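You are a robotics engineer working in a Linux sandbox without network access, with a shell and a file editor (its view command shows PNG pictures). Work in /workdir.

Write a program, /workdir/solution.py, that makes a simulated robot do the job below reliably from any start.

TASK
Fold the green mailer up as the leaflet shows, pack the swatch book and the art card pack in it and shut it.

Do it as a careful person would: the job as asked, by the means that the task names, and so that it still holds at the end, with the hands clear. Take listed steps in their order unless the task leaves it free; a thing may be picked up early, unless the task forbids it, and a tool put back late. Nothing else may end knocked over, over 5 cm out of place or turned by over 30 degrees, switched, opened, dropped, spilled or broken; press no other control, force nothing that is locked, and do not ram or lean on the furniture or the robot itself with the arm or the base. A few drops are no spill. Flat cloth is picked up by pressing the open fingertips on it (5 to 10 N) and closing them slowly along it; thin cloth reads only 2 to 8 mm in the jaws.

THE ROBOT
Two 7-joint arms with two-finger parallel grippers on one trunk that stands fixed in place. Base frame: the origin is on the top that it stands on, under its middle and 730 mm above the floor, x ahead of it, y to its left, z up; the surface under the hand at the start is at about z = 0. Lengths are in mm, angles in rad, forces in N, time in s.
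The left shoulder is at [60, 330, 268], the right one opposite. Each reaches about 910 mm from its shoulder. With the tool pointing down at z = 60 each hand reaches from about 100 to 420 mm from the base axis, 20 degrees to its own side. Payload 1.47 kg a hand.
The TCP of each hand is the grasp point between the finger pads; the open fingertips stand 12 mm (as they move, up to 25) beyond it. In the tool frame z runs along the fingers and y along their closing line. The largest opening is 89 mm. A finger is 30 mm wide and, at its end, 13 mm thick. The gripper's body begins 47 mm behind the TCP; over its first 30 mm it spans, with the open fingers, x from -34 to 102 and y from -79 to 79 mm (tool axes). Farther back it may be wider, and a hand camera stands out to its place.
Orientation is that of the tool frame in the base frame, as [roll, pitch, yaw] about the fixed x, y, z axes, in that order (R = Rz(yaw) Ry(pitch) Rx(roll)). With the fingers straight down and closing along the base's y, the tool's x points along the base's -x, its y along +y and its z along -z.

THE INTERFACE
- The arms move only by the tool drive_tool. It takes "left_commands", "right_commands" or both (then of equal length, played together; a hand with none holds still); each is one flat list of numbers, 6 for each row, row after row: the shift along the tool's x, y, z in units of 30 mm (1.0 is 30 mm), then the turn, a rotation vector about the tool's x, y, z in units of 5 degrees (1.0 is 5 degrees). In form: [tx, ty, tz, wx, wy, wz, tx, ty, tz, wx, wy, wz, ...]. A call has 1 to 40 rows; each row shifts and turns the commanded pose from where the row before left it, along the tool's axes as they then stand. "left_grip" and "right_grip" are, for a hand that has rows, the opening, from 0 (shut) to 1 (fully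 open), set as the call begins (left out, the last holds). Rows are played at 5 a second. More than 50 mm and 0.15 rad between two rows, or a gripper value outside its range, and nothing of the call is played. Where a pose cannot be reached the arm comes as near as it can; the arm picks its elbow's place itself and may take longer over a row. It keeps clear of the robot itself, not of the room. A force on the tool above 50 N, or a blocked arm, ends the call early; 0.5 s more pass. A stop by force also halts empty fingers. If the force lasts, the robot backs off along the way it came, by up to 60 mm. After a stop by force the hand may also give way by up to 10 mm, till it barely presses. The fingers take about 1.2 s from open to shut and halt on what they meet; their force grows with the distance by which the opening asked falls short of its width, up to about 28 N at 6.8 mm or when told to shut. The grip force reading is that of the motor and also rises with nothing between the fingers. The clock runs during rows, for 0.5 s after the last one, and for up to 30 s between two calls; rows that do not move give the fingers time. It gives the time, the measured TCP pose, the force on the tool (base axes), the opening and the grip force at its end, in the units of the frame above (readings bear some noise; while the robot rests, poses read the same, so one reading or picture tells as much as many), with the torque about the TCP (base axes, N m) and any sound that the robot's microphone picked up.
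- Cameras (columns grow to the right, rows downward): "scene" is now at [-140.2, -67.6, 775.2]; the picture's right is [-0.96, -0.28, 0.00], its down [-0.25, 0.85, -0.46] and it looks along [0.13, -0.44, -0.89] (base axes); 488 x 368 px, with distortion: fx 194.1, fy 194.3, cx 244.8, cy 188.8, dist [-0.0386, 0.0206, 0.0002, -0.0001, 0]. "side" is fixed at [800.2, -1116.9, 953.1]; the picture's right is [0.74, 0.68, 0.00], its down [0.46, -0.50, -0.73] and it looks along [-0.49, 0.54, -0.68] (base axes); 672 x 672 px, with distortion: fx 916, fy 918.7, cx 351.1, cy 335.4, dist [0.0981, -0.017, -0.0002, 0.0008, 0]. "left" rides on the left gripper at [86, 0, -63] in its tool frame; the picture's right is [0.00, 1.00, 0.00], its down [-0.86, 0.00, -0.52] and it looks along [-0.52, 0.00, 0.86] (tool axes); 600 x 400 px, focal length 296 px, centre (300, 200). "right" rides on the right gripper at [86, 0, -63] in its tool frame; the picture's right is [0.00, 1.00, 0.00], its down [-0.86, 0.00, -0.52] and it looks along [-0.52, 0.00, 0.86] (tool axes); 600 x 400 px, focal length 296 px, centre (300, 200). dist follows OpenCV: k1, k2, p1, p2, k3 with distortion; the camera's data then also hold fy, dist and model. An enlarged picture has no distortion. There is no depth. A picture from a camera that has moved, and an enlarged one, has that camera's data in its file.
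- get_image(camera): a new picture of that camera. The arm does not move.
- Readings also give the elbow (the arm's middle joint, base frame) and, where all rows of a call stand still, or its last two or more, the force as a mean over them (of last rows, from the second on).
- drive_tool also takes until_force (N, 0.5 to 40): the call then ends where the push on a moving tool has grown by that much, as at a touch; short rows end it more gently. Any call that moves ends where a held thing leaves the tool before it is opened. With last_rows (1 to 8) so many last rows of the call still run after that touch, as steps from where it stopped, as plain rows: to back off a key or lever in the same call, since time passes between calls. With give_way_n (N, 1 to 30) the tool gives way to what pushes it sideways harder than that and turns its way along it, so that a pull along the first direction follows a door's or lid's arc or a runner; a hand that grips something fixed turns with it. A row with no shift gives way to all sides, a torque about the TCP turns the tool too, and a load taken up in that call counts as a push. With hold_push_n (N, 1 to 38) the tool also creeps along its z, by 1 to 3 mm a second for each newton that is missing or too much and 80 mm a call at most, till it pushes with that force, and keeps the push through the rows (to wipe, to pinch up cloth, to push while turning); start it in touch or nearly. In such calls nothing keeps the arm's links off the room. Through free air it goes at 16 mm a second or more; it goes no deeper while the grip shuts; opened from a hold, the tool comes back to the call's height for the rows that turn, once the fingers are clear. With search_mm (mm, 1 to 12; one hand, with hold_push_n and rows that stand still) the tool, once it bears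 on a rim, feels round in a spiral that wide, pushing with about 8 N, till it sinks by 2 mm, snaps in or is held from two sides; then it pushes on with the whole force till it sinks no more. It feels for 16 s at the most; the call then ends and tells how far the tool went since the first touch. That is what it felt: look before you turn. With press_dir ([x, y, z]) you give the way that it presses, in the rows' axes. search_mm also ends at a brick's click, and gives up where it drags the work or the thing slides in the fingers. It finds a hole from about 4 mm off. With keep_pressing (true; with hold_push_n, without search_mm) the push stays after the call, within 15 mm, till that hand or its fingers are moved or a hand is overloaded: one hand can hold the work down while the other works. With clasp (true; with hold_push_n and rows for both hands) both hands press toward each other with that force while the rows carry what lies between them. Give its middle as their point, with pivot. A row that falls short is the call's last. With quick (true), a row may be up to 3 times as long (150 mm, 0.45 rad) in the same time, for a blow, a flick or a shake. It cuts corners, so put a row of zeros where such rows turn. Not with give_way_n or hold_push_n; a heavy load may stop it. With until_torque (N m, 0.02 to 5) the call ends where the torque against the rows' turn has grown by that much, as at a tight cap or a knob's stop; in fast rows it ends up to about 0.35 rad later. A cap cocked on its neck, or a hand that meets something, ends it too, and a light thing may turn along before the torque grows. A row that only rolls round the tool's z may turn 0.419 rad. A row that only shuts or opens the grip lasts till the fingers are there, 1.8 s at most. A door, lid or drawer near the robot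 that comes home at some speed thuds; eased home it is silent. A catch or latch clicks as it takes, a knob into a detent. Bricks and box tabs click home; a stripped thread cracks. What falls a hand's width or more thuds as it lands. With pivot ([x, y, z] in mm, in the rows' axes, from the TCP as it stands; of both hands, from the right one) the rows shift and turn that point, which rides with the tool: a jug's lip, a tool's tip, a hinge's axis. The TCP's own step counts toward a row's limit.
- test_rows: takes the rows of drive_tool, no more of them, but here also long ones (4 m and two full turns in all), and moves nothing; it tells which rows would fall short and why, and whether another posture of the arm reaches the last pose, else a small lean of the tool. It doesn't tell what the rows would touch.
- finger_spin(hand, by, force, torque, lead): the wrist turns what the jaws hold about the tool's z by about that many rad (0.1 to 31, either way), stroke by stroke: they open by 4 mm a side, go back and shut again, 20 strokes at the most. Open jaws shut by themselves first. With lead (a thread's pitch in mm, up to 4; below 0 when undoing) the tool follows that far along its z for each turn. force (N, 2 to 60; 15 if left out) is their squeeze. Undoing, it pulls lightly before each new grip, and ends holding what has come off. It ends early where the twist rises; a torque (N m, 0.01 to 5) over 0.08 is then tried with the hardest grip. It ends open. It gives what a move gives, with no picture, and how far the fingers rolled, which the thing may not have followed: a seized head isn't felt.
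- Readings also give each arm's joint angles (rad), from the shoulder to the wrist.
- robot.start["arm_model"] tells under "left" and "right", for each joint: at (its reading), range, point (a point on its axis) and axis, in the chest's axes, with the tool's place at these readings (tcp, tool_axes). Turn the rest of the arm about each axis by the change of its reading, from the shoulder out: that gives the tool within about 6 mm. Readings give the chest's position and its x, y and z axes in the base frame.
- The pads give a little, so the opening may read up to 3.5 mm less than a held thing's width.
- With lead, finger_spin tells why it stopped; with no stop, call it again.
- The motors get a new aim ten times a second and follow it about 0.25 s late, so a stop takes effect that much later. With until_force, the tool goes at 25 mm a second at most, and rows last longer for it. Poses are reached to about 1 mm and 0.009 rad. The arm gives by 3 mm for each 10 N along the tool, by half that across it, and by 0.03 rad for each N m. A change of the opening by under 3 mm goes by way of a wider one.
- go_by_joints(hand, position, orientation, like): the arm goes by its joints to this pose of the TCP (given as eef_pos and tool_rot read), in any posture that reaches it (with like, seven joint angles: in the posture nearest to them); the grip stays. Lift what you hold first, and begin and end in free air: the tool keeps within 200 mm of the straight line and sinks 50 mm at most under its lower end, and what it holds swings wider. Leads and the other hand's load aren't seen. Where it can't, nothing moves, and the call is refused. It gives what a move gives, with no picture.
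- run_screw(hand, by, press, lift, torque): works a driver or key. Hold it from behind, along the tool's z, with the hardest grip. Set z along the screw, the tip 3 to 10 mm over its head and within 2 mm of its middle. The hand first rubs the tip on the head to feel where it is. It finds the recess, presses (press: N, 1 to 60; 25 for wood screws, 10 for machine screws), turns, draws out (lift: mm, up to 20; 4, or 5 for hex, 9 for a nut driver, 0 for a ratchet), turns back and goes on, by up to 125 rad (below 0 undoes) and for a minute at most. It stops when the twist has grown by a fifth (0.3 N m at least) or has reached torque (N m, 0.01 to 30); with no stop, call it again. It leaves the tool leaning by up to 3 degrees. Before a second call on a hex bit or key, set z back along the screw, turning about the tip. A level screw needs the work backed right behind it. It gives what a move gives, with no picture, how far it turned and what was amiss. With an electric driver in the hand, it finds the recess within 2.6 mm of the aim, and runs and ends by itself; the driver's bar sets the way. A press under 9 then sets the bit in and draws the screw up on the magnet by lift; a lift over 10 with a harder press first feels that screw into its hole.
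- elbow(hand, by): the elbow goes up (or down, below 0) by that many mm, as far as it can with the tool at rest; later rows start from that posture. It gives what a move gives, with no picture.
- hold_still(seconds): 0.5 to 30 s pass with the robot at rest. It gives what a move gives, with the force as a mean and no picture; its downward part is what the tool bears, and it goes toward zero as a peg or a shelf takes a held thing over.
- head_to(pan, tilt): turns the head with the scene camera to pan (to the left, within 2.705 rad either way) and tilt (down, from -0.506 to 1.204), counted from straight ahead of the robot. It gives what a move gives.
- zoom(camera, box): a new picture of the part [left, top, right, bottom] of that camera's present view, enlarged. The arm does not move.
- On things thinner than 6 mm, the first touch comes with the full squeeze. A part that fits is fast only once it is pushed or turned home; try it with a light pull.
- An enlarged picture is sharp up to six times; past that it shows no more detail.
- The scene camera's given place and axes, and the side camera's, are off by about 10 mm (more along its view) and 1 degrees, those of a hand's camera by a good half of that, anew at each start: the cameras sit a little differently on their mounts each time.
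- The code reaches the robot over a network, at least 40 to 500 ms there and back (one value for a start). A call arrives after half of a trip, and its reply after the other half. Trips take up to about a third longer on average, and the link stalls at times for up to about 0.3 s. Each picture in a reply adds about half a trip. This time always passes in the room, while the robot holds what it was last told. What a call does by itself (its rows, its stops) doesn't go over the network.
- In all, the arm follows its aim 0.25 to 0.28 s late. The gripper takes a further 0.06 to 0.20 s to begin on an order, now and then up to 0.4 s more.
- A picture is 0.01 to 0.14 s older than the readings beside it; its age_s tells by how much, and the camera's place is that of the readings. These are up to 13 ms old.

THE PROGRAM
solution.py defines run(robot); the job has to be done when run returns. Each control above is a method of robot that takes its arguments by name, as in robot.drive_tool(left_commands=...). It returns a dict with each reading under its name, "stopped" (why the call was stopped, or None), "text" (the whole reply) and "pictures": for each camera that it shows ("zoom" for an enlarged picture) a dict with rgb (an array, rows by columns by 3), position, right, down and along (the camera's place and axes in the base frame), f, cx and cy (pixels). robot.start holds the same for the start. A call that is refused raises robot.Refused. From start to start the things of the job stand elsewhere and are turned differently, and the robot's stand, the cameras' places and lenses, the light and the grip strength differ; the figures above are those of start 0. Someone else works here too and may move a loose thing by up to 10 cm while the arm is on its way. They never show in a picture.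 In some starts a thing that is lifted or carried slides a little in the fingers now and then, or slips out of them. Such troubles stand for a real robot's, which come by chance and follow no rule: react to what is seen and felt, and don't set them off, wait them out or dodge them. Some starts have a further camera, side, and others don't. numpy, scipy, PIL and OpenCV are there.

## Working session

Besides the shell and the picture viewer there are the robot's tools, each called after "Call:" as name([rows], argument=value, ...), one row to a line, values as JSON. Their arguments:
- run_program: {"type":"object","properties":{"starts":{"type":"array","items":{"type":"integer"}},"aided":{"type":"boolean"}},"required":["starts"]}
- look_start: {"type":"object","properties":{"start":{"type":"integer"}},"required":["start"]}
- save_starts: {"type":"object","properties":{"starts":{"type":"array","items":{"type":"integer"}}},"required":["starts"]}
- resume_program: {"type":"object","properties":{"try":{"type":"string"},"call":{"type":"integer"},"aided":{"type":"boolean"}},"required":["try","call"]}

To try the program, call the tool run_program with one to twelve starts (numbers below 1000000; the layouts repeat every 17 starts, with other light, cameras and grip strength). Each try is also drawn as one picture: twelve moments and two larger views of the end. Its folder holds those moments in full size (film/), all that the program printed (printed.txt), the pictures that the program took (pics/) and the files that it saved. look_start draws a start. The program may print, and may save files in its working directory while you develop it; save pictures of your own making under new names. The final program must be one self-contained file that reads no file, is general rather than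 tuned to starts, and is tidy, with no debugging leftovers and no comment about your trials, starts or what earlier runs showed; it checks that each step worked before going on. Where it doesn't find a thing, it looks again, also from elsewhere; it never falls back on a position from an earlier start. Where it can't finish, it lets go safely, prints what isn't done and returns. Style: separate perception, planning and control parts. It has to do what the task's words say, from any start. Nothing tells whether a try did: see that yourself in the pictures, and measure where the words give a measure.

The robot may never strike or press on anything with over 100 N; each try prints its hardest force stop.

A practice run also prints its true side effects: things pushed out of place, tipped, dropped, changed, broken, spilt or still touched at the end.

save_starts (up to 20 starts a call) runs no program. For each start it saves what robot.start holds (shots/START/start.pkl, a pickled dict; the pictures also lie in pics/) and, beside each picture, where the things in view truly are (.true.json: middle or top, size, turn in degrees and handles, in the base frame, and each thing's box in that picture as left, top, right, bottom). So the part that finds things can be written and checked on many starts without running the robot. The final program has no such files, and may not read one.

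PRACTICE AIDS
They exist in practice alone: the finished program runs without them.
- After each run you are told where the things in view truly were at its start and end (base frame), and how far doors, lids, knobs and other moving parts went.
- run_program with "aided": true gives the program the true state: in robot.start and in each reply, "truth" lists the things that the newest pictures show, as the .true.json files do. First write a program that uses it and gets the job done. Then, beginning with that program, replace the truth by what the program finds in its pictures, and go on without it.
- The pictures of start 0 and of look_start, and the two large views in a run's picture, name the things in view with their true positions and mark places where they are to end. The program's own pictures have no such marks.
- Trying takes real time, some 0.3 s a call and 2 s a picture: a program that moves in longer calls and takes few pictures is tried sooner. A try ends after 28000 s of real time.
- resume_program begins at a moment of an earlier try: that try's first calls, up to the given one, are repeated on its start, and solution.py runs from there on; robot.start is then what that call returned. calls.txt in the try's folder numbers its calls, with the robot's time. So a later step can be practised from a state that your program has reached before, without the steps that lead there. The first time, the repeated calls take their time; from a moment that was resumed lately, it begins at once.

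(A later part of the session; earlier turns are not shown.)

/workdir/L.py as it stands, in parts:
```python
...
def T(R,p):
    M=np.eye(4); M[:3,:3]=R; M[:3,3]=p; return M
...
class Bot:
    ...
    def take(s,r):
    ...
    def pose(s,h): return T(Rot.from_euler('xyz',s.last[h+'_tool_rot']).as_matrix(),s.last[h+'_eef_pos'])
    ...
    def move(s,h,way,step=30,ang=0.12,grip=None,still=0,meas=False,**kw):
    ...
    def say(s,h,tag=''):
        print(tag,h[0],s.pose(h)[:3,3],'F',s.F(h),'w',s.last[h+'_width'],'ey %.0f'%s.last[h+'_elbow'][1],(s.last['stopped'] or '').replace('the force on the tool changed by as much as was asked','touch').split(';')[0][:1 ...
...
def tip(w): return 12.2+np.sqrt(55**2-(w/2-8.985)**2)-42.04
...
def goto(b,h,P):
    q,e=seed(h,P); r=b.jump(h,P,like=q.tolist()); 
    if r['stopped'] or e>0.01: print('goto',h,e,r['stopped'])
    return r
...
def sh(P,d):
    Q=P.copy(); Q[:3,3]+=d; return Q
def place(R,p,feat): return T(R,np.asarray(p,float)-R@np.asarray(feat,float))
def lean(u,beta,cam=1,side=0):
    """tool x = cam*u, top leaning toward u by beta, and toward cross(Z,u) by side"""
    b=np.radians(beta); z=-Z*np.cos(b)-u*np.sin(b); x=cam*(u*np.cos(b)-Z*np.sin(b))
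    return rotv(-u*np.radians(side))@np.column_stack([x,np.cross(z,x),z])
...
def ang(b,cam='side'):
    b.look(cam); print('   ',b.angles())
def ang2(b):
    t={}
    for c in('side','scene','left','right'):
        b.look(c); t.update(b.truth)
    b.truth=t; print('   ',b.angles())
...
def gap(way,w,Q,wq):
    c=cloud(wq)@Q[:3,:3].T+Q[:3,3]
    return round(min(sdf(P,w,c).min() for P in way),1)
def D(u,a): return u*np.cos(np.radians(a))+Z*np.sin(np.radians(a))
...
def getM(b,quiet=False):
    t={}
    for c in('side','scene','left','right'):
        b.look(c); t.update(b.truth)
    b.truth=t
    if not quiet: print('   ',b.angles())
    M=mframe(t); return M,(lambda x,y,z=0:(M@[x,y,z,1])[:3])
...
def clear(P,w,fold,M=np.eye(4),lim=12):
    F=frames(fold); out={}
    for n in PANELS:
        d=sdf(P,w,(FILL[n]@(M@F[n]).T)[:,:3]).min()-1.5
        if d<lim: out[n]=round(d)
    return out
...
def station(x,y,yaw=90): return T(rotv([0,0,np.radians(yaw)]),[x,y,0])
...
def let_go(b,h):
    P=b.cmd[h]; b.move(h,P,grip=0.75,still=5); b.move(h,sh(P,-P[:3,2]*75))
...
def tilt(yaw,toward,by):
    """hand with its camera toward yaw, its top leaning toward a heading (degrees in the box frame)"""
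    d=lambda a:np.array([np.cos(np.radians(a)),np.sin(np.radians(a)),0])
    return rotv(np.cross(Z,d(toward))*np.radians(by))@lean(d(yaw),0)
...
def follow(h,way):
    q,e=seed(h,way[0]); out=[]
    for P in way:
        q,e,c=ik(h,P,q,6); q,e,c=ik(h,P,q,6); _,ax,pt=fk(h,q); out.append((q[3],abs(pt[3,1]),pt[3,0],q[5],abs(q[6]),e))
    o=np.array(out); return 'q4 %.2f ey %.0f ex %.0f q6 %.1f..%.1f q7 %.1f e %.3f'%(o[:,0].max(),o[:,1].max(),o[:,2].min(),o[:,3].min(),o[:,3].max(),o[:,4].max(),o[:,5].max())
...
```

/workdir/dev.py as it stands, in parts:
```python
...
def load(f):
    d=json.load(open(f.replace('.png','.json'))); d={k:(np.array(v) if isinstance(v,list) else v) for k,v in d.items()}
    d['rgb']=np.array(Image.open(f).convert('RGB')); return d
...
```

```bash
cd /workdir && cat lib1.py && cat model.py
```

```text
X=np.array([1.,0,0]);Y=np.array([0,1.,0])
def sh(P,d):
    Q=P.copy(); Q[:3,3]+=d; return Q
def place(R,p,feat): return T(R,np.asarray(p,float)-R@np.asarray(feat,float))
def lean(u,beta,cam=1,side=0):
    """tool x = cam*u, top leaning toward u by beta, and toward cross(Z,u) by side"""
    b=np.radians(beta); z=-Z*np.cos(b)-u*np.sin(b); x=cam*(u*np.cos(b)-Z*np.sin(b))
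    return rotv(-u*np.radians(side))@np.column_stack([x,np.cross(z,x),z])
def touch(b,h,d,f=3,step=3):
    r=b.move(h,sh(b.cmd[h],d),step=step,until_force=f); b.cmd[h]=b.pose(h); return r
def hold(b,h,p,R,N=28,jump=True,high=60,keep=True):
    P=place(R,p,[0,0,24.4])
    if jump: ready(b,h,sh(P,Z*high))
    b.move(h,sh(P,Z*14),grip=0,still=2); touch(b,h,-Z*25,5)
    o=unit(np.r_[(np.array([60,330. if h=='left' else -330])-p[:2]),0])
    b.move(h,sh(b.cmd[h],-Z*N*0.24+o*N*0.15),step=4)
    for i in range(4):
        F=b.F(h); b.move(h,sh(b.cmd[h],np.r_[F[:2]*0.4,(F[2]-N)*0.22]),step=4)
        if b.F(h)[2]>0.85*N: break
    if keep: b.move(h,[b.cmd[h]],still=3,hold_push_n=N,keep_pressing=True,press_dir=(R.T@-Z).tolist())
    b.say(h,'hold')
def unhold(b,h,up=60):
    b.move(h,sh(b.pose(h),Z*up),meas=True)
def drag(b,h,goal,R):
    for i in range(6):
        b.look(h); M=mframe(b.truth); d=np.r_[goal,0]-M[:3,3]
        if np.linalg.norm(d)<4: break
        s=d/0.42; s*=min(1,150/np.linalg.norm(s))
        P=place(R,M[:3,3]+3*Z-(s-d)/2,[0,0,24.4])
        b.move(h,sh(P,Z*12),grip=0); touch(b,h,-Z*25); b.move(h,sh(b.cmd[h],-Z*2)); b.move(h,sh(b.cmd[h],s),step=12); b.move(h,sh(b.cmd[h],Z*70))
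    print('dragged',i,M[:3,3])
def ang(b,cam='side'):
    b.look(cam); print('   ',b.angles())
def ang2(b):
    t={}
    for c in('side','scene','left','right'):
        b.look(c); t.update(b.truth)
    b.truth=t; print('   ',b.angles())
def boxes(w):
    return np.array([[-16,16,-w/2-13,w/2+13,-25,tip(w)],[-20,20,-min(79,w/2+34),min(79,w/2+34),-60,-25],[-15,15,-90,90,-95,-50],[-34,31,-58,58,-165,-47],[-60,-30,-18,18,-135,-80],[70,112,-22,22,-110,-55],[31,70,-10,10,-130,-100],[-45,45,-45,45,-260,-160]],float)
def cloud(w):
    out=[]
    for B in boxes(w):
        g=np.stack(np.meshgrid(*[np.linspace(B[2*i],B[2*i+1],int((B[2*i+1]-B[2*i])/14)+2) for i in range(3)]),-1).reshape(-1,3); out.append(g)
    return np.vstack(out)
def sdf(P,w,pts):
    q=(pts-P[:3,3])@P[:3,:3]; B=boxes(w); d=np.maximum(B[:,0::2]-q[:,None],q[:,None]-B[:,1::2])
    return (np.linalg.norm(np.maximum(d,0),axis=2)+np.minimum(d.max(2),0)).min(1)
def gap(way,w,Q,wq):
    c=cloud(wq)@Q[:3,:3].T+Q[:3,3]
    return round(min(sdf(P,w,c).min() for P in way),1)
def D(u,a): return u*np.cos(np.radians(a))+Z*np.sin(np.radians(a))
def lift_edge(b,h,E,u,R,ft,pre=6):
    P=place(R,E+u*7,ft)
    b.move(h,sh(P,Z*10),grip=0,still=2); touch(b,h,-Z*12,2); b.say(h,'table')
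    touch(b,h,-u*20,5,step=2); b.say(h,'edge')
    P=b.cmd[h]; b.move(h,sh(P,-u*pre-Z*0.3*pre)); b.say(h,'pre')
    return P
def upright(R):
    z=R[:,2]; w=np.cross(z,-Z); n=np.linalg.norm(w)
    return R if n<1e-6 else rotv(w/n*np.arctan2(n,-z[2]))@R
def ready(b,h,P,z=130,via=None):
    """joint move to an upright pose near P, then rows"""
    s=np.array([60,330. if h=='left' else -330,0]); p=np.r_[P[:2,3] if via is None else via,0]; d=p-s; r=np.linalg.norm(d)
    p=s+d*max(1,320/r); p[2]=max(z,P[2,3])
    goto(b,h,T(upright(P[:3,:3]),p))
    return b.move(h,[T(P[:3,:3],np.r_[P[:2,3],p[2]]),P])
def reach(b,h,way):
    rows=b.rows(b.cmd[h],way,45,0.14)
    return b.r.test_rows(**{h+'_commands':[float(x) for x in np.concatenate(rows[:40])]})['text'][:260]
def getM(b,quiet=False):
    t={}
    for c in('side','scene','left','right'):
        b.look(c); t.update(b.truth)
    b.truth=t
    if not quiet: print('   ',b.angles())
    M=mframe(t); return M,(lambda x,y,z=0:(M@[x,y,z,1])[:3])
HOME={'left':[350,260,200],'right':[350,-300,200]}
def home(b,h):
    P=b.pose(h); b.move(h,sh(P,Z*max(10,150-P[2,3])),meas=True); goto(b,h,T(lean(X,0,-1) if 0 else lean(Y,0,1 if h=='left' else -1),HOME[h]))
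def carry(b,h,goal,yaw=90,xm=-40):
    M,W=getM(b,True); s=1 if h=='left' else -1
    R=lean(M[:3,0]*s,0); P=place(R,W(xm,-58,28),[0,0,24.4])
    ready(b,h,sh(P,Z*60)); b.move(h,b.cmd[h],grip=0.55,still=3); b.move(h,P); b.move(h,P,grip=0,still=5); b.say(h,'grip')
    G=T(rotv([0,0,np.radians(yaw)]),np.r_[goal,0]); Q=G@place(lean(X*s,0),[xm,-54,28],[0,0,24.4])
    b.move(h,Q,step=15); b.move(h,Q,grip=0.55,still=5); b.move(h,sh(Q,Z*70)); 
# name: (parent, hinge point, hinge axis, outline) in the flat blank's frame
def _panels():
    P={'base':(None,None,None,[(-88.3,-54),(88.3,-54),(88.3,54),(-88.3,54)])}
    P['front']=('base',(0,-54),(-1,0),[(-84.8,-54),(-84.8,-114),(-10,-114),(-7,-107),(0,-104),(7,-107),(10,-114),(84.8,-114),(84.8,-54)])
    P['back']=('base',(0,54),(1,0),[(84.8,54),(84.8,115.2),(-84.8,115.2),(-84.8,54)])
    P['lid']=('back',(0,115.2),(1,0),[(77,115.2),(77,219.5),(-77,219.5),(-77,115.2)])
    P['tuck']=('lid',(0,219.5),(1,0),[(72.5,219.5),(72.5,254),(67,268),(53,274),(-53,274),(-67,268),(-72.5,254),(-72.5,219.5)])
    for s,n in((1,'+'),(-1,'-')):
        f=lambda pts:[(s*x,y) for x,y in pts][::s]
        ear=[(84.8,56),(133.5,56),(133.5,97.5),(109.3,110.5),(84.8,113)]
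        P['bear'+n]=('back',(s*84.8,0),(0,-s),f(ear))
        P['fear'+n]=('front',(s*84.8,0),(0,-s),f([(x,-y) for x,y in ear][::-1]))
        P['wing'+n]=('lid',(s*77,0),(0,-s),f([(77,117),(88,119),(100,126),(116,141),(128,161),(128,194),(77,212)]))
        P['outer'+n]=('base',(s*88.3,0),(0,-s),f([(88.3,-54),(149.3,-54),(149.3,54),(88.3,54)]))
        P['top'+n]=('outer'+n,(s*149.3,0),(0,-s),f([(149.3,-51),(156.1,-51),(156.1,51),(149.3,51)]))
        P['inner'+n]=('top'+n,(s*156.1,0),(0,-s),f([(156.1,-51),(213.5,-48),(213.5,-38),(217.4,-38),(217.4,-18),(213.5,-18),(213.5,18),(217.4,18),(217.4,38),(213.5,38),(213.5,48),(156.1,51)]))
    return P
PANELS=_panels()
def frames(fold):
    out={}
    for n,(par,pt,ax,_) in PANELS.items():
        if par is None: out[n]=np.eye(4); continue
        R=rotv(np.r_[ax,0]*np.radians(fold.get(n,0))); p=np.r_[pt,1.5]
        out[n]=out[par]@T(R,p-R@p)
    return out
def outline(fold,M=np.eye(4),z=1.5):
    F=frames(fold)
    return {n:(np.c_[np.array(v[3],float),np.full(len(v[3]),z),np.ones(len(v[3]))]@(M@F[n]).T)[:,:3] for n,v in PANELS.items()}
def _fill(poly,step=5):
    import cv2
    poly=np.array(poly,np.float32); lo,hi=poly.min(0),poly.max(0)
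    g=[(x,y) for x in np.arange(lo[0],hi[0],step) for y in np.arange(lo[1],hi[1],step) if cv2.pointPolygonTest(poly,(float(x),float(y)),False)>=0]
    for a,c in zip(poly,np.roll(poly,-1,0)): g+=list(np.linspace(a,c,int(np.linalg.norm(c-a)/step)+2))
    g=np.array(g); return np.c_[g,np.full(len(g),1.5),np.ones(len(g))]
FILL={n:_fill(v[3]) for n,v in PANELS.items()}
def clear(P,w,fold,M=np.eye(4),lim=12):
    F=frames(fold); out={}
    for n in PANELS:
        d=sdf(P,w,(FILL[n]@(M@F[n]).T)[:,:3]).min()-1.5
        if d<lim: out[n]=round(d)
    return out
TN={'front wall':'front','back wall':'back','lid':'lid','tuck flap':'tuck'}
for a,n in(('right','+'),('left','-')):
    TN.update({a+' front ear':'fear'+n,a+' back ear':'bear'+n,a+' lid wing':'wing'+n,a+' outer wall':'outer'+n,a+' wall top':'top'+n,a+' inner wall':'inner'+n})
def folds(tr): return {TN[n]:t['now'] for n,t in tr.items() if n in TN}
def _ang(s):
    f=folds(s.truth); m=s.truth.get('green mailer')
    return ' '.join(f'{n}={f[n]:.0f}' for n in PANELS if n in f and abs(f[n])>=1.5)+' ?'+','.join(n for n in list(PANELS)[1:] if n not in f)+(' M=%s %s tilt %s'%(m['centre'],m['yaw'],m['tilt']) if m else '')
Bot.angles=_ang
```

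```bash
cd /workdir && cat lib2.py && cat exp.py && ls runs/035_start6 runs/035_start6/pics && cat runs/035_start6/printed.txt
```

```text
def front(b,top=150):
    M,W=getM(b)
    u=-M[:3,1]; ex=M[:3,0]
    hold(b,'left',W(14,28,3),lean(rotv([0,0,-0.7])@-u,24),32)
    h='right'; R=lean(u,0,-1); ft=[16,0,24.4]
    ready(b,h,place(R,W(-22,-140,70),ft))
    P=lift_edge(b,h,W(-22,-114),u,R,ft,10)
    H0=(P@np.r_[ft,1])[:3]-60*u
    b.move(h,[place(R,H0+50*D(u,a)+Z*np.interp(a,[0,38],[-3,0]),ft) for a in (9,18,28,38)],step=12)
    H=H0-ex*22; at=lambda x,z,k=0: place(lean(u,0,-1,side=-12*k),H+u*x+Z*z-ex*18*k,ft)
    b.move(h,[sh(b.cmd[h],u*18),at(68,25),at(66,2)])
    def pt(a):
        p=38*D(X,a)+1.5*D(X,a-90)+1.5*Z; return at(p[0],p[2],1)
    way=[pt(a) for a in np.linspace(90,top,6)]
    b.move(h,[at(54,2),at(52,12),at(49,20),at(44,28),at(37,34),at(20,38,.5)]+way,step=12)
    b.move(h,way[::-1]+[sh(way[0],u*25),sh(way[0],u*25+Z*60)],step=20)
    home(b,'left')
inv=np.linalg.inv
def station(x,y,yaw=90): return T(rotv([0,0,np.radians(yaw)]),[x,y,0])
def wall_grip(xm,r,ln):
    """tool pose in the flat front wall's frame; camera and lean toward the side that xm is on"""
    s=np.sign(xm); a=np.radians(ln); z=np.array([-s*np.sin(a),np.cos(a),0]); x=np.array([s*np.cos(a),np.sin(a),0])
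    return place(np.column_stack([x,np.cross(z,x),z]),[xm,-54-r,1.5],[0,0,24.4])
def held(M,th,G): return M@frames({'front':th})['front']@G
def grip_wall(b,h,M,G,th=90):
    P=held(M,th,G); up=-P[:3,2]
    ready(b,h,sh(P,up*70)); b.move(h,b.cmd[h],grip=0.75,still=3); b.move(h,P); b.move(h,P,grip=0,still=6); b.say(h,'grip')
def let_go(b,h):
    P=b.cmd[h]; b.move(h,P,grip=0.75,still=5); b.move(h,sh(P,-P[:3,2]*75))
def swung(M,phi): return M@inv(frames({'back':phi})['back'])
def back(b):
    M,W=getM(b); G=wall_grip(-55,22,5); A,B='right','left'
    grip_wall(b,A,M,G)
    S=station(285,-120); b.move(A,held(S,90,G),step=15)
    W=lambda x,y,z=0:(S@[x,y,z,1])[:3]
    hold(b,B,W(62,96,3),lean(S[:3,1],12),20,keep=False)
    at=lambda p,psi:held(swung(S,p),psi-p,G)
    b.move(A,[at(p,90-p/8) for p in np.linspace(10,80,8)],step=15); b.say(A,'swung'); ang(b)
    b.move(A,[at(p,90-p/8) for p in np.linspace(70,42,4)],step=20)
    P=b.pose(B); b.move(B,[sh(P,Z*25),sh(P,Z*50+Y*60),sh(P,Z*150+Y*170+X*110)],meas=True)
    b.move(A,[at(p,90) for p in(30,15,0)]+[at(0,60)],step=20); let_go(b,A)
def back2(b,top=142):
    M,W=getM(b); A,B='right','left'; ex,u=M[:3,0],M[:3,1]; a0=folds(b.truth).get('back',34)-2
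    hold(b,A,W(-192,-10,3),rotv(Y*0.15)@lean(-ex,0),28,keep=False)
    H=W(-10,54,1.5); ft=[-16,0,24.4]
    def at(r,a,dz=0,ln=0,xm=0): return place(lean(u,ln),H+r*D(u,a)+2*D(u,a-90)+Z*dz+ex*xm,ft)
    P=at(222,a0,-35); ready(b,B,sh(P,u*12+Z*80),via=[220,-60]); b.move(B,sh(P,u*12),grip=0); b.say(B,'behind')
    b.move(B,[at(220,a,-35) for a in np.linspace(a0,85,6)],step=15)
    b.move(B,[at(170,100,0,10),at(120,110,0,12),at(70,112,0,12),at(45,112,0,12)],step=15)
    b.move(B,[at(45,125,0,5),at(45,135),at(45,top+8)],step=8); b.say(B,'top'); ang(b)
    b.move(B,[at(45,a,0,12) for a in(130,112)]+[at(60,100,0,20),at(100,85,0,25),at(120,66,0,30),sh(at(150,66,0,25),ex*120),sh(at(170,80,0,0),ex*250),sh(at(170,120,0,0),ex*290)],step=15); ang(b)
def front2(b,top=150):
    M,W=getM(b); B='left'; ex,u=M[:3,0],-M[:3,1]; H=W(-25,-54,1.5); ft=[16,0,24.4]
    at=lambda x,z: place(lean(u,0,-1),H+u*x+Z*z,ft)
    def pt(a):
        p=42*D(X,a)+1.5*D(X,a-90); return at(p[0],p[2])
    goto(b,B,T(lean(u,0,1),[380,-120,160]))
    at=lambda x,z: place(lean(u,0,1),H+u*x+Z*z,[-16,0,24.4])
    b.move(B,[at(55,90),at(55,20)]); b.move(B,[at(40,25),at(20,38)]+[pt(a) for a in(90,110,125,135,top)],step=10); b.say(B,'top')
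    b.move(B,[pt(a) for a in(125,110,90)]+[at(30,45),at(35,110)]); home(b,'left'); unhold(b,'right',100)

FING=np.array([(x,y*k,24.4-d) for x in(-16,16) for y in(-1,1) for k,d in((6.3,0),(13,8),(13,30))])
def tilt(yaw,toward,by):
    """hand with its camera toward yaw, its top leaning toward a heading (degrees in the box frame)"""
    d=lambda a:np.array([np.cos(np.radians(a)),np.sin(np.radians(a)),0])
    return rotv(np.cross(Z,d(toward))*np.radians(by))@lean(d(yaw),0)
def mirror(P,s):
    if s>0: return P
    return np.diag([-1,1,1,1])@P@np.diag([1,-1,1,1])
def ear_pose(end,wall,a,R,r=33,hgt=24):
    """shut fingers touching the outer face of the +x ear"""
    n,e=(('front','fear+'),('back','bear+'))[end>0]
    F=frames({n:wall,e:a})[e]; p=(F@[84.8+r,end*(54+hgt),0,1])[:3]; out=-F[:3,2]
    P=place(R,p+out*45,[0,0,24.4]); q=(FILL[e]@F.T)[:,:3]
    for i in range(6): P=sh(P,-out*(sdf(P,0,q).min()-1.5))
    return P
def ears(b,s,S,G,back=78):
    B='left' if s>0 else 'right'; w=lambda P:S@mirror(P,s)
    A='right' if s>0 else 'left'; way=fear_way(80); b.move(A,held(S,80,G))
    ready(b,B,w(sh(way[0],Z*70))); b.move(B,w(way[0]),grip=0); b.move(B,[w(P) for P in way[:-3]],step=12)
    for P in way[-3:]:
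        b.move(B,w(P),step=12); b.say(B,'fear'); b.say(A); ang(b)
    b.move(B,[w(P) for P in way[::-1][:5]]+[w(sh(way[7],X*20+Z*70))],step=20); ang(b)
    way=bear_way(back)
    b.move(B,[w(sh(way[3],X*45+Z*30)),w(sh(way[0],X*40+Z*5)),w(way[0])])
    b.move(B,[w(P) for P in way],step=12); b.say(B,'bear'); ang(b)
    b.move(B,[w(P) for P in way[::-1][:5]]+[w(sh(way[7],X*40+Z*70)),w(T(tilt(-90,0,0),[400,-130,130]))],step=20); ang(b)
def roll(b,s,S,G,top=65):
    A='right' if s>0 else 'left'; n='outer'+'-+'[s>0]
    at=lambda a:held(S@inv(frames({n:a})[n]),85,G)
    b.move(A,[at(a) for a in np.linspace(8,top,8)],step=20); b.say(A,'rolled'); ang(b)
    b.move(A,[at(a) for a in np.linspace(top,20,6)],step=20); ang(b); b.move(A,[at(10),at(0),held(S,90,G)]); b.say(A); ang(b)
def side(b,s,S,a0=32):
    B='left' if s>0 else 'right'; R=tilt(-90,0,0)
    def at(x,z,w=60):  # inner pad's lower edge
        return S@mirror(place(R,[x+w/2,-8,z],[0,0,tip(w)]),s)
    a0=folds(b.truth)['outer'+'-+'[s>0]]; arc=[(88.3+129*np.cos(np.radians(a))+7,max(6,129*np.sin(np.radians(a))-22)) for a in np.linspace(a0,90,8)]
    b.move(B,[at(arc[0][0]+18,90),at(arc[0][0]+18,arc[0][1])],grip=60/89)
    b.move(B,[at(*p) for p in arc],step=12); b.say(B,'up'); ang(b)
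    for x,z in((72,104),(53,89),(44,67)):
        b.move(B,at(x,z),step=10); b.say(B,(x,z)); ang(b)
    for x,z,w in((46,44,56),(56,28,42),(68,20,27),(77,17,14),(80,17,0)):
        b.move(B,at(x,z,max(w,10)),grip=w/89,step=6,still=3); b.say(B,(x,z)); ang(b)
    b.move(B,at(70,17,30),grip=30/89,still=3); b.move(B,at(70,110,30)); ang2(b)
def follow(h,way):
    q,e=seed(h,way[0]); out=[]
    for P in way:
        q,e,c=ik(h,P,q,6); q,e,c=ik(h,P,q,6); _,ax,pt=fk(h,q); out.append((q[3],abs(pt[3,1]),pt[3,0],q[5],abs(q[6]),e))
    o=np.array(out); return 'q4 %.2f ey %.0f ex %.0f q6 %.1f..%.1f q7 %.1f e %.3f'%(o[:,0].max(),o[:,1].max(),o[:,2].min(),o[:,3].min(),o[:,3].max(),o[:,4].max(),o[:,5].max())
def leaf(way,w=0):
    c=cloud(w); m=1e9
    for P in way:
        q=c@P[:3,:3].T+P[:3,3]; m=min(m,((393+0.12*q[:,1]+0.73*q[:,2]-q[:,0])*0.8).min())
    return round(m)
def fear_way(wall=90): 
    R=tilt(0,-90,8); return [ear_pose(-1,wall,a,R) for a in np.linspace(-15,150,12)]
def bear_way(back=78):
    f=lambda a,v:np.interp(a,[0,90],v)
    return [ear_pose(1,back,a,tilt(0,f(a,[-8,-70]),f(a,[38,32])),f(a,[44,34]),f(a,[30,26])) for a in np.linspace(-15,150,12)]
def run(robot):
    b=Bot(robot)
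    M,W=getM(b); G=wall_grip(-55,24,15); S=station(265,-125,88)
    grip_wall(b,'right',M,G); b.move('right',held(S,90,G),step=15)
    ears(b,1,S,G,64)
    roll(b,1,S,G)
    side(b,1,S)
runs/035_start6:
calls.txt
film
film.png
pics
printed.txt
solution.py

runs/035_start6/pics:
100_side.json
100_side.png
101_scene.json
101_scene.png
102_left.json
102_left.png
103_right.json
103_right.png
118_side.json
118_side.png
121_side.json
121_side.png
123_side.json
123_side.png
125_side.json
125_side.png
129_side.json
129_side.png
131_side.json
131_side.png
134_side.json
134_side.png
136_side.json
136_side.png
138_side.json
138_side.png
142_side.json
142_side.png
144_side.json
144_side.png
146_side.json
146_side.png
148_side.json
148_side.png
150_side.json
150_side.png
152_side.json
152_side.png
155_side.json
155_side.png
157_side.json
157_side.png
159_side.json
159_side.png
162_side.json
162_side.png
163_scene.json
163_scene.png
164_left.json
164_left.png
165_right.json
165_right.png
    front=69 back=69 ?bear+,fear+,wing+,outer+ M=[287.0, -112.0, 2.0] 89.0 tilt 0
grip r [ 341.7 -172.8   50.6] F [0.5 0.3 0.6] w 2.8 ey -333 
fear l [289.2 -39.2  56. ] F [-0.7  1.5 -0.1] w 0.1 ey 235 
 r [ 326.9 -188.1   50.1] F [ 0.8 -0.3  4. ] w 2.9 ey -337 
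    front=80 back=64 fear+=112 ?lid,tuck,wing-,inner- M=[266.0, -128.0, 2.0] 88.0 tilt 0
fear l [290.9 -48.6  55.5] F [-0.3  1.6  0.9] w 0.1 ey 228 
 r [ 327.  -188.2   50.1] F [ 0.4 -1.6  3.2] w 2.9 ey -337 
    front=80 back=64 fear+=127 ?lid,tuck,wing-,inner- M=[267.0, -128.0, 2.0] 88.0 tilt 0
fear l [295.2 -59.8  55.1] F [-1.1  1.3 -0.1] w 0.1 ey 224 
 r [ 327.1 -188.2   50.1] F [-0.1  0.9  3.5] w 2.9 ey -337 
    front=80 back=64 fear+=143 ?lid,tuck,wing-,inner- M=[267.0, -127.0, 2.0] 88.0 tilt 0
    front=80 back=64 fear+=75 ?lid,tuck,wing-,inner- M=[267.0, -127.0, 2.0] 88.0 tilt 0
bear l [238.7 -58.1  59.6] F [-0.9  1.5 -0.2] w 0.1 ey 221 
    front=80 back=62 bear+=144 fear+=75 ?tuck,bear-,wing-,inner- M=[266.0, -128.0, 2.0] 88.0 tilt 0
    front=80 back=59 bear+=76 fear+=75 ?tuck,wing+,top+,inner+ M=[266.0, -127.0, 2.0] 88.0 tilt 0
rolled r [325.2 -58.2 157.9] F [-0.5 -0.1  1.8] w 2.9 ey -194 
    front=85 back=59 bear+=75 fear+=85 outer+=62 top+=2 ?lid,tuck,wing+,inner+ M=[266.0, -76.0, 84.0] 88.0 tilt 64
    front=84 back=60 bear+=75 fear+=75 outer+=29 ?tuck,wing+,top+,inner+ M=[265.0, -122.0, 31.0] 88.0 tilt 20
 r [ 317.3 -188.9   50.9] F [-0.2 -0.3  4.7] w 3.3 ey -359 
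    front=90 back=60 bear+=75 fear+=74 outer+=12 ?tuck,wing+,top+,inner+ M=[265.0, -128.0, 2.0] 88.0 tilt 0
up l [275.5  -0.5 128.7] F [0.7 0.8 0.4] w 60.0 ey 307 
    front=90 back=60 bear+=86 fear+=89 outer+=84 top+=12 inner+=6 ?lid,tuck,wing-,inner- M=[265.0, -128.0, 2.0] 88.0 tilt 0
(72, 104) l [276.8 -23.3 125.5] F [-0.5  2.5 -0.1] w 60.0 ey 292 
    front=90 back=60 bear+=91 fear+=90 outer+=90 top+=19 inner+=11 ?lid,tuck,wing-,inner- M=[265.0, -128.0, 2.0] 88.0 tilt 0
(53, 89) l [275.1 -42.6 110.6] F [1.3 1.4 1.3] w 60.5 ey 273 
    front=90 back=60 bear+=93 fear+=90 outer+=90 top+=43 inner+=13 ?lid,tuck,wing-,inner- M=[264.0, -128.0, 2.0] 88.0 tilt 0
(44, 67) l [275.6 -52.4  88.6] F [-2.1  1.2  2.3] w 60.5 ey 258 
    front=90 back=60 bear+=96 fear+=90 outer+=90 top+=62 inner+=25 ?lid,tuck,wing-,inner- M=[265.0, -128.0, 2.0] 88.0 tilt 0
(46, 44) l [276.3 -52.5  67.4] F [ 0.  -0.3  4.1] w 56.9 ey 247 
    front=90 back=61 bear+=88 fear+=89 outer+=87 top+=56 inner+=69 ?lid,tuck,wing-,inner- M=[265.0, -128.0, 2.0] 88.0 tilt 0
(56, 28) l [277.  -51.1  54.4] F [-0.1 -1.3  3.9] w 42.9 ey 241 
    front=90 back=61 bear+=90 fear+=89 outer+=89 top+=48 inner+=95 ?lid,tuck,wing-,inner- M=[265.0, -128.0, 2.0] 88.0 tilt 0
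(68, 20) l [277.1 -51.1  51.8] F [ 0.4 -7.3  8.6] w 29.8 ey 238 
    front=90 back=61 bear+=90 fear+=89 outer+=89 top+=42 inner+=109 ?lid,tuck,wing-,inner- M=[265.0, -126.0, 2.0] 88.0 tilt 0
(77, 17) l [277.3 -50.4  51.4] F [-2.6 -8.2 12.1] w 28.4 ey 238 
    front=90 back=61 bear+=90 fear+=90 outer+=90 top+=40 inner+=112 ?lid,tuck,wing-,inner- M=[265.0, -126.0, 2.0] 88.0 tilt 0
(80, 17) l [277.3 -49.9  50.9] F [-1.8 -8.2 13.6] w 27.4 ey 238 
    front=90 back=62 bear+=90 fear+=90 outer+=90 top+=41 inner+=114 ?lid,tuck,wing-,inner- M=[265.0, -126.0, 2.0] 88.0 tilt 0
    front=90 back=62 bear+=76 fear+=86 outer+=50 top+=31 inner+=66 ?lid,tuck,wing-,inner- M=[264.0, -128.0, 2.0] 88.0 tilt 0
```

```bash
cd /workdir && cat mont.py && python3 -c "
from PIL import Image
ims=[Image.open(f'runs/035_start6/pics/{n}_side.png') for n in (148,150,152,155,159,162)]
print(ims[0].size)
import json
print(json.load(open('runs/035_start6/pics/159_side.json')))
" && python3 mont.py 3 0 runs/035_start6/pics/{150,152,155,159,162}_side.png runs/035_start6/pics/164_left.png
```

```text
import sys
from PIL import Image, ImageDraw
def mont(files,out,cols=3,w=None):
    ims=[Image.open(f).convert('RGB') for f in files]
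    if w: ims=[i.resize((w,int(i.height*w/i.width)),Image.LANCZOS) for i in ims]
    W=max(i.width for i in ims);H=max(i.height for i in ims)
    rows=(len(ims)+cols-1)//cols
    m=Image.new('RGB',(W*cols,H*rows))
    for k,i in enumerate(ims):
        m.paste(i,((k%cols)*W,(k//cols)*H)); ImageDraw.Draw(m).text(((k%cols)*W+3,(k//cols)*H+3),files[k].split('/')[-1],fill=(255,255,0))
    m.save(out)
if __name__=='__main__':
    mont(sys.argv[3:],'v/m.png',int(sys.argv[1]),int(sys.argv[2]) or None)
(672, 672)
{'position': [734.2, 451.5, 680.6], 'right': [-0.7587, 0.6514, 0.0], 'down': [0.4154, 0.4838, -0.7703], 'along': [-0.5018, -0.5844, -0.6377], 'f': 624.8, 'cx': 351.1, 'cy': 335.4, 'fy': 626.6, 'dist': [0.0981, -0.017, -0.0002, 0.0008, 0], 'model': 'radial', 'age_s': 0.116}
```

View /workdir/v/m.png

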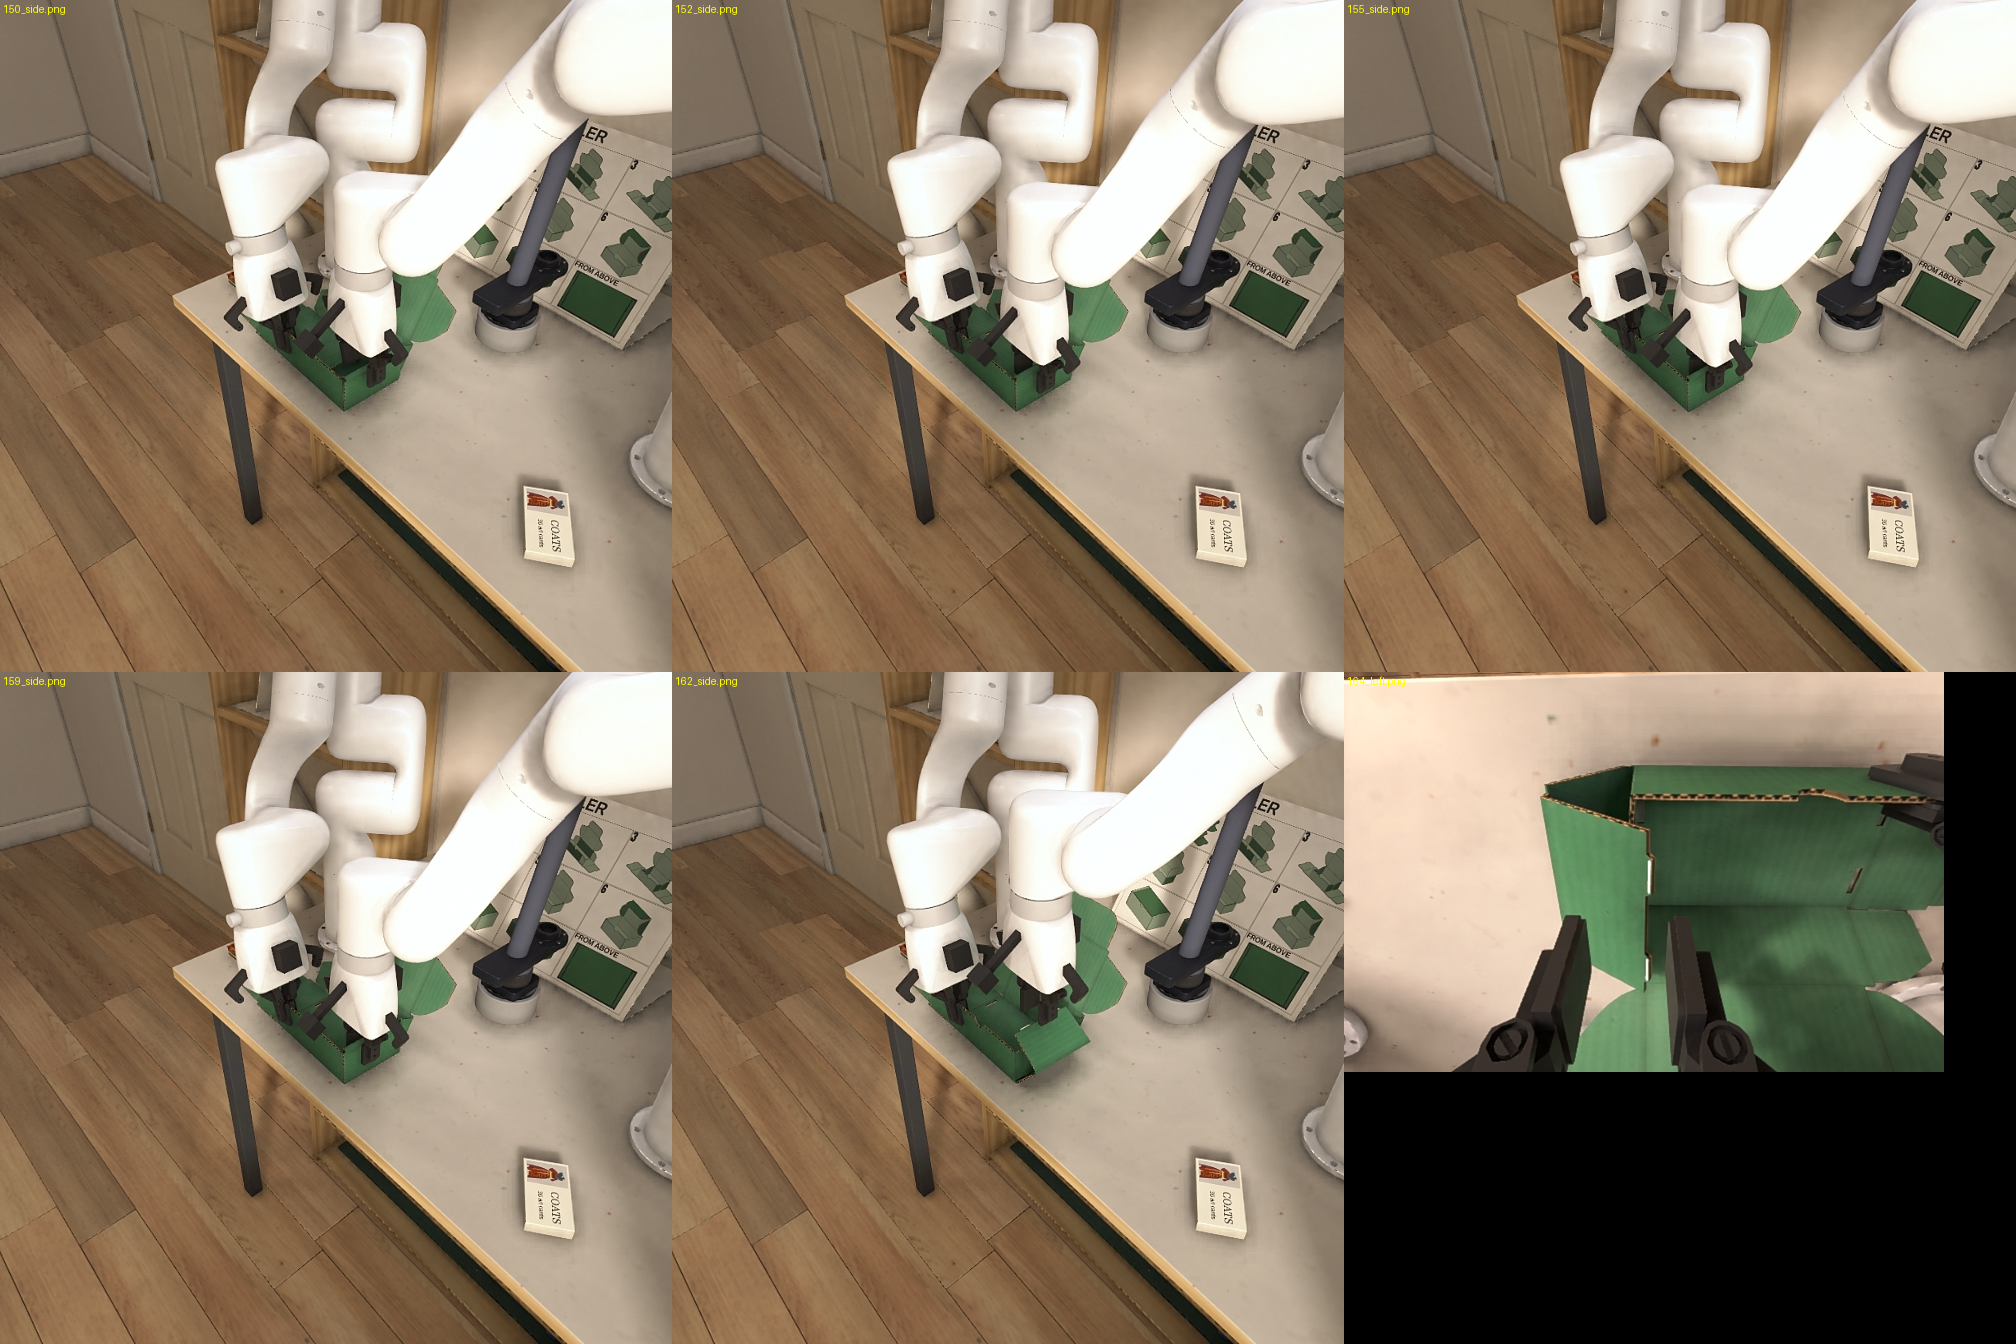

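```bash
cd /workdir
sed -n 135,165p runs/035_start6/calls.txt | cut -c1-150; grep -n "back=" runs/033_start6/printed.txt runs/034_start6/printed.txt | cut -c1-200
```

```text
135 230.8 s get_image
136 231.2 s get_image
137 231.5 s get_image
138 231.8 s get_image
runs/033_start6/printed.txt:15:    front=84 back=5 lid=2 ?fear+,inner+,bear-,wing- M=[276.0, 1.0, 11.0] 90.0 tilt 7
runs/033_start6/printed.txt:18:    front=90 back=25 ?tuck,wing+,top+,inner+ M=[285.0, -119.0, 2.0] 90.0 tilt 0
runs/033_start6/printed.txt:19:    front=57 back=25 ?lid,tuck,wing+,wing- M=[284.0, -119.0, 2.0] 90.0 tilt 0
runs/033_start6/printed.txt:20:    front=57 back=25 ?lid,tuck,wing+,wing- M=[284.0, -119.0, 2.0] 90.0 tilt 0
runs/033_start6/printed.txt:24:    front=56 back=77 lid=9 tuck=3 ?fear+,outer+,top+,inner+ M=[284.0, -119.0, 2.0] 90.0 tilt 0
runs/033_start6/printed.txt:26:    front=56 back=109 lid=9 ?fear+,outer+,top+,inner+ M=[284.0, -118.0, 2.0] 90.0 tilt 0
runs/033_start6/printed.txt:28:    front=56 back=123 lid=9 ?fear+,outer+,top+,inner+ M=[285.0, -118.0, 2.0] 90.0 tilt 0
runs/033_start6/printed.txt:30:    front=56 back=132 lid=10 ?tuck,fear+,top+,inner+ M=[285.0, -118.0, 2.0] 90.0 tilt 0
runs/033_start6/printed.txt:32:    front=56 back=136 lid=10 bear+=-2 bear-=-2 ?tuck,fear+,top+,inner+ M=[285.0, -118.0, 2.0] 90.0 tilt 0
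runs/033_start6/printed.txt:34:    front=56 back=139 lid=10 bear+=-6 bear-=-6 ?tuck,fear+,top+,inner+ M=[286.0, -118.0, 2.0] 89.0 tilt 0
runs/033_start6/printed.txt:35:    front=56 back=76 lid=9 ?fear+,outer+,top+,inner+ M=[286.0, -118.0, 2.0] 89.0 tilt 0
runs/033_start6/printed.txt:36:    front=56 back=79 lid=29 ?bear+,fear+,outer+,top+ M=[286.0, -118.0, 2.0] 89.0 tilt 0
runs/033_start6/printed.txt:37:    front=122 back=79 lid=29 ?bear+,top+,inner+ M=[285.0, -118.0, 2.0] 90.0 tilt 0
runs/033_start6/printed.txt:39:    front=131 back=79 lid=29 ?bear+,top+,inner+ M=[285.0, -118.0, 2.0] 90.0 tilt 0
runs/033_start6/printed.txt:41:    front=135 back=79 lid=29 ?bear+,top+,inner+ M=[285.0, -118.0, 2.0] 90.0 tilt 0
runs/033_start6/printed.txt:43:    front=139 back=79 lid=29 fear+=-4 fear-=-4 ?bear+,wing+,top+,inner+ M=[285.0, -118.0, 2.0] 90.0 tilt 0
runs/033_start6/printed.txt:44:    front=76 back=78 lid=29 ?bear+,fear+,outer+,top+ M=[285.0, -118.0, 2.0] 90.0 tilt 0
runs/034_start6/printed.txt:10:    front=17 back=65 ?tuck,bear-,wing-,inner- M=[233.0, -114.0, 51.0] 90.0 tilt 65
runs/034_start6/printed.txt:12:    front=50 back=19 ?lid,tuck,wing+,wing- M=[288.0, -111.0, 8.0] 90.0 tilt 7
runs/034_start6/printed.txt:17:    front=50 back=140 bear+=-4 bear-=-4 ?tuck,fear+,top+,inner+ M=[290.0, -111.0, 2.0] 89.0 tilt 0
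runs/034_start6/printed.txt:19:    front=50 back=68 ?tuck,bear+,fear+,outer+ M=[292.0, -111.0, 2.0] 89.0 tilt 0
runs/034_start6/printed.txt:20:    front=50 back=68 ?lid,tuck,bear+,fear+ M=[292.0, -111.0, 2.0] 89.0 tilt 0
runs/034_start6/printed.txt:23:    front=70 back=68 ?bear+,fear+,wing+,outer+ M=[291.0, -111.0, 2.0] 89.0 tilt 0
runs/034_start6/printed.txt:26:    front=90 back=63 fear+=120 ?lid,tuck,wing-,inner- M=[268.0, -132.0, 2.0] 87.0 tilt 0
runs/034_start6/printed.txt:27:    front=90 back=62 fear+=64 ?lid,tuck,wing-,inner- M=[266.0, -127.0, 2.0] 88.0 tilt 0
runs/034_start6/printed.txt:28:    front=90 back=62 fear+=64 ?lid,tuck,wing-,inner- M=[266.0, -127.0, 2.0] 88.0 tilt 0
runs/034_start6/printed.txt:30:    front=90 back=65 bear+=139 fear+=120 ?tuck,bear-,wing-,inner- M=[266.0, -127.0, 2.0] 88.0 tilt 0
runs/034_start6/printed.txt:31:    front=90 back=63 bear+=73 fear+=67 ?tuck,wing+,top+,inner+ M=[266.0, -127.0, 2.0] 88.0 tilt 0
runs/034_start6/printed.txt:34:    front=88 back=62 bear+=72 fear+=86 outer+=56 ?tuck,wing+,top+,inner+ M=[267.0, -78.0, 82.0] 88.0 tilt 60
runs/034_start6/printed.txt:36:    front=89 back=62 bear+=72 fear+=70 outer+=10 ?tuck,wing+,top+,inner+ M=[267.0, -125.0, 2.0] 88.0 tilt 0
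runs/034_start6/printed.txt:38:    front=90 back=62 bear+=72 fear+=71 outer+=10 ?lid,tuck,wing-,inner- M=[268.0, -126.0, 2.0] 88.0 tilt 0
runs/034_start6/printed.txt:40:    front=90 back=62 bear+=72 fear+=71 outer+=9 ?lid,tuck,wing-,inner- M=[268.0, -126.0, 2.0] 88.0 tilt 0
runs/034_start6/printed.txt:42:    front=90 back=62 bear+=72 fear+=71 outer+=9 ?lid,tuck,wing-,inner- M=[268.0, -126.0, 2.0] 88.0 tilt 0
runs/034_start6/printed.txt:44:    front=90 back=62 bear+=72 fear+=71 outer+=9 ?lid,tuck,wing-,inner- M=[268.0, -126.0, 2.0] 88.0 tilt 0
runs/034_start6/printed.txt:46:    front=90 back=62 bear+=72 fear+=71 outer+=9 ?lid,tuck,wing-,inner- M=[268.0, -127.0, 2.0] 88.0 tilt 0
runs/034_start6/printed.txt:49:    front=90 back=62 bear+=72 fear+=76 outer+=12 ?lid,tuck,wing-,inner- M=[268.0, -127.0, 2.0] 88.0 tilt 0
runs/034_start6/printed.txt:52:    front=90 back=62 bear+=72 fear+=79 outer+=16 ?lid,tuck,wing-,inner- M=[268.0, -127.0, 2.0] 88.0 tilt 0
runs/034_start6/printed.txt:55:    front=90 back=62 bear+=72 fear+=83 outer+=17 ?lid,tuck,wing-,inner- M=[268.0, -127.0, 2.0] 88.0 tilt 0
runs/034_start6/printed.txt:58:    front=90 back=62 bear+=72 fear+=89 outer+=17 ?lid,tuck,wing-,inner- M=[268.0, -127.0, 2.0] 88.0 tilt 0
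runs/034_start6/printed.txt:60:    front=90 back=62 bear+=72 fear+=80 outer+=17 ?lid,tuck,wing-,inner- M=[268.0, -127.0, 2.0] 88.0 tilt 0
```

```bash
cd /workdir && tail -32 runs/035_start6/calls.txt | cut -c1-150; head -3 runs/035_start6/calls.txt; sed -n 78,100p runs/035_start6/calls.txt | cut -c1-100 | tr '\n' ';'
```

```text
107 190.2 s get_image
108 194.2 s drive_tool
109 194.7 s get_image
110 197.8 s drive_tool
111 198.0 s get_image
112 199.9 s drive_tool
113 200.2 s get_image
114 203.7 s drive_tool
115 209.0 s drive_tool
116 209.3 s get_image
117 210.7 s drive_tool
118 211.0 s get_image
119 212.5 s drive_tool
120 212.7 s get_image
121 214.2 s drive_tool
122 214.4 s get_image
123 216.6 s drive_tool
124 216.8 s get_image
125 218.9 s drive_tool
126 219.1 s get_image
127 221.5 s drive_tool
128 221.8 s get_image
129 223.6 s drive_tool
130 223.8 s get_image
131 225.5 s drive_tool
132 225.7 s get_image
133 228.2 s drive_tool
134 230.6 s drive_tool
135 230.8 s get_image
136 231.2 s get_image
137 231.5 s get_image
138 231.8 s get_image
1 1.8 s go_by_joints
2 2.0 s get_image
3 2.5 s get_image
78 143.7 s go_by_joints;79 145.1 s drive_tool;80 145.4 s get_image;81 145.8 s get_image;82 146.1 s get_image;83 146.5 s get_image;84 148.9 s go_by_joints;85 151.2 s drive_tool;86 153.8 s drive_tool;87 155.1 s drive_tool;88 158.5 s drive_tool;89 159.7 s drive_tool;90 160.9 s drive_tool;91 162.7 s go_by_joints;92 164.9 s drive_tool;93 166.2 s drive_tool;94 169.3 s drive_tool;95 170.3 s drive_tool;96 170.5 s get_image;97 171.6 s drive_tool;98 171.8 s get_image;99 172.9 s drive_tool;100 173.1 s get_image;
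```

```bash
cd /workdir && cat >> lib1.py <<'E'
def move2(b,ways,step=30,ang=0.12,**kw):
    rows={h:b.rows(b.cmd[h],w,step,ang) for h,w in ways.items()}; n=max(len(r) for r in rows.values())
    for h,w in ways.items():
        if len(w)==1 and len(rows[h])<n:
            A=b.cmd[h]; d=np.linalg.norm(w[0][:3,3]-A[:3,3]); rows[h]=b.rows(A,w,max(d,1e-3)/n,ang)
        rows[h]+=[np.zeros(6)]*(n-len(rows[h]))
    r=b.take(b.r.drive_tool(**{h+'_commands':[float(x) for x in np.concatenate(v)] for h,v in rows.items()},**kw))
    for h,w in ways.items(): b.cmd[h]=b.pose(h) if r['stopped'] else w[-1].copy()
    return r
def zoom(b,p,half=70,cam='side'):
    pic=b.r.get_image(camera=cam)['pictures'][cam]; d=np.asarray(p)-pic['position']; z=d@pic['along']
    u=pic['cx']+pic['f']*(d@pic['right'])/z; v=pic['cy']+pic['f']*(d@pic['down'])/z
    b.r.zoom(camera=cam,box=[int(u-half),int(v-half),int(u+half),int(v+half)])
E
cat > exp.py <<'E'
def run(robot):
    b=Bot(robot); d=np.array([15,90,0.])
    move2(b,{h:[sh(b.cmd[h],d)] for h in('left','right')},step=15); ang(b)
    let_go(b,'right'); M,W=getM(b); ex,u=M[:3,0],M[:3,1]
    def at(x,z,w=60,ln=15): return M@place(tilt(-90,-90,ln),[x+w/2,-8,z],[0,0,tip(w)])
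    b.move('left',at(56,28,42),step=8); ang(b)
    H=W(-30,54,1.5); ft=[16,0,24.4]
    hk=lambda r,a,dz=0:place(lean(-u,0),H+r*D(u,a)+2*D(u,a-90)+Z*dz,ft)
    P=hk(222,56,-35)
    b.move('right',sh(b.cmd['right'],Z*110),grip=0)
    goto(b,'right',T(P[:3,:3],[330,-150,260])); b.say('right')
    b.move('right',[sh(P,u*10+Z*80),sh(P,u*10)]); b.say('right')
    b.move('right',[hk(220,a,-35) for a in np.linspace(60,96,6)],step=15); b.say('right'); ang(b)
    for x,z,w in((68,20,27),(77,17,14),(80,17,0)):
        b.move('left',at(x,z,max(w,10)),grip=w/89,step=6,still=3); b.say('left',(x,z)); ang(b)
    zoom(b,W(70,0,40))
    b.move('left',at(70,17,30),grip=30/89,still=3); b.move('left',sh(b.cmd['left'],-b.cmd['left'][:3,2]*90)); ang2(b)
E
sh mk; python3 -c "
from L import *
M=station(280,-38,88); u=M[:3,1]; H=(M@[-30,54,1.5,1])[:3]
hk=lambda r,a,dz=0:place(lean(-u,0),H+r*D(u,a)+2*D(u,a-90)+Z*dz,[16,0,24.4])
print(hk(222,56,-35)[:3,3],follow('right',[hk(220,a,-35) for a in np.linspace(56,96,6)]))
L=M@place(tilt(-90,-90,15),[77,-8,28],[0,0,tip(42)])
print(gap([hk(220,a,-35) for a in np.linspace(56,96,6)],0,L,42), clear(L,42,{'back':92,'lid':8},M))
"
```

```text
[ 83.3 -61.1 173.8] q4 2.71 ey 394 ex -182 q6 1.3..1.4 q7 0.8 e 0.000
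39.9 {}
```

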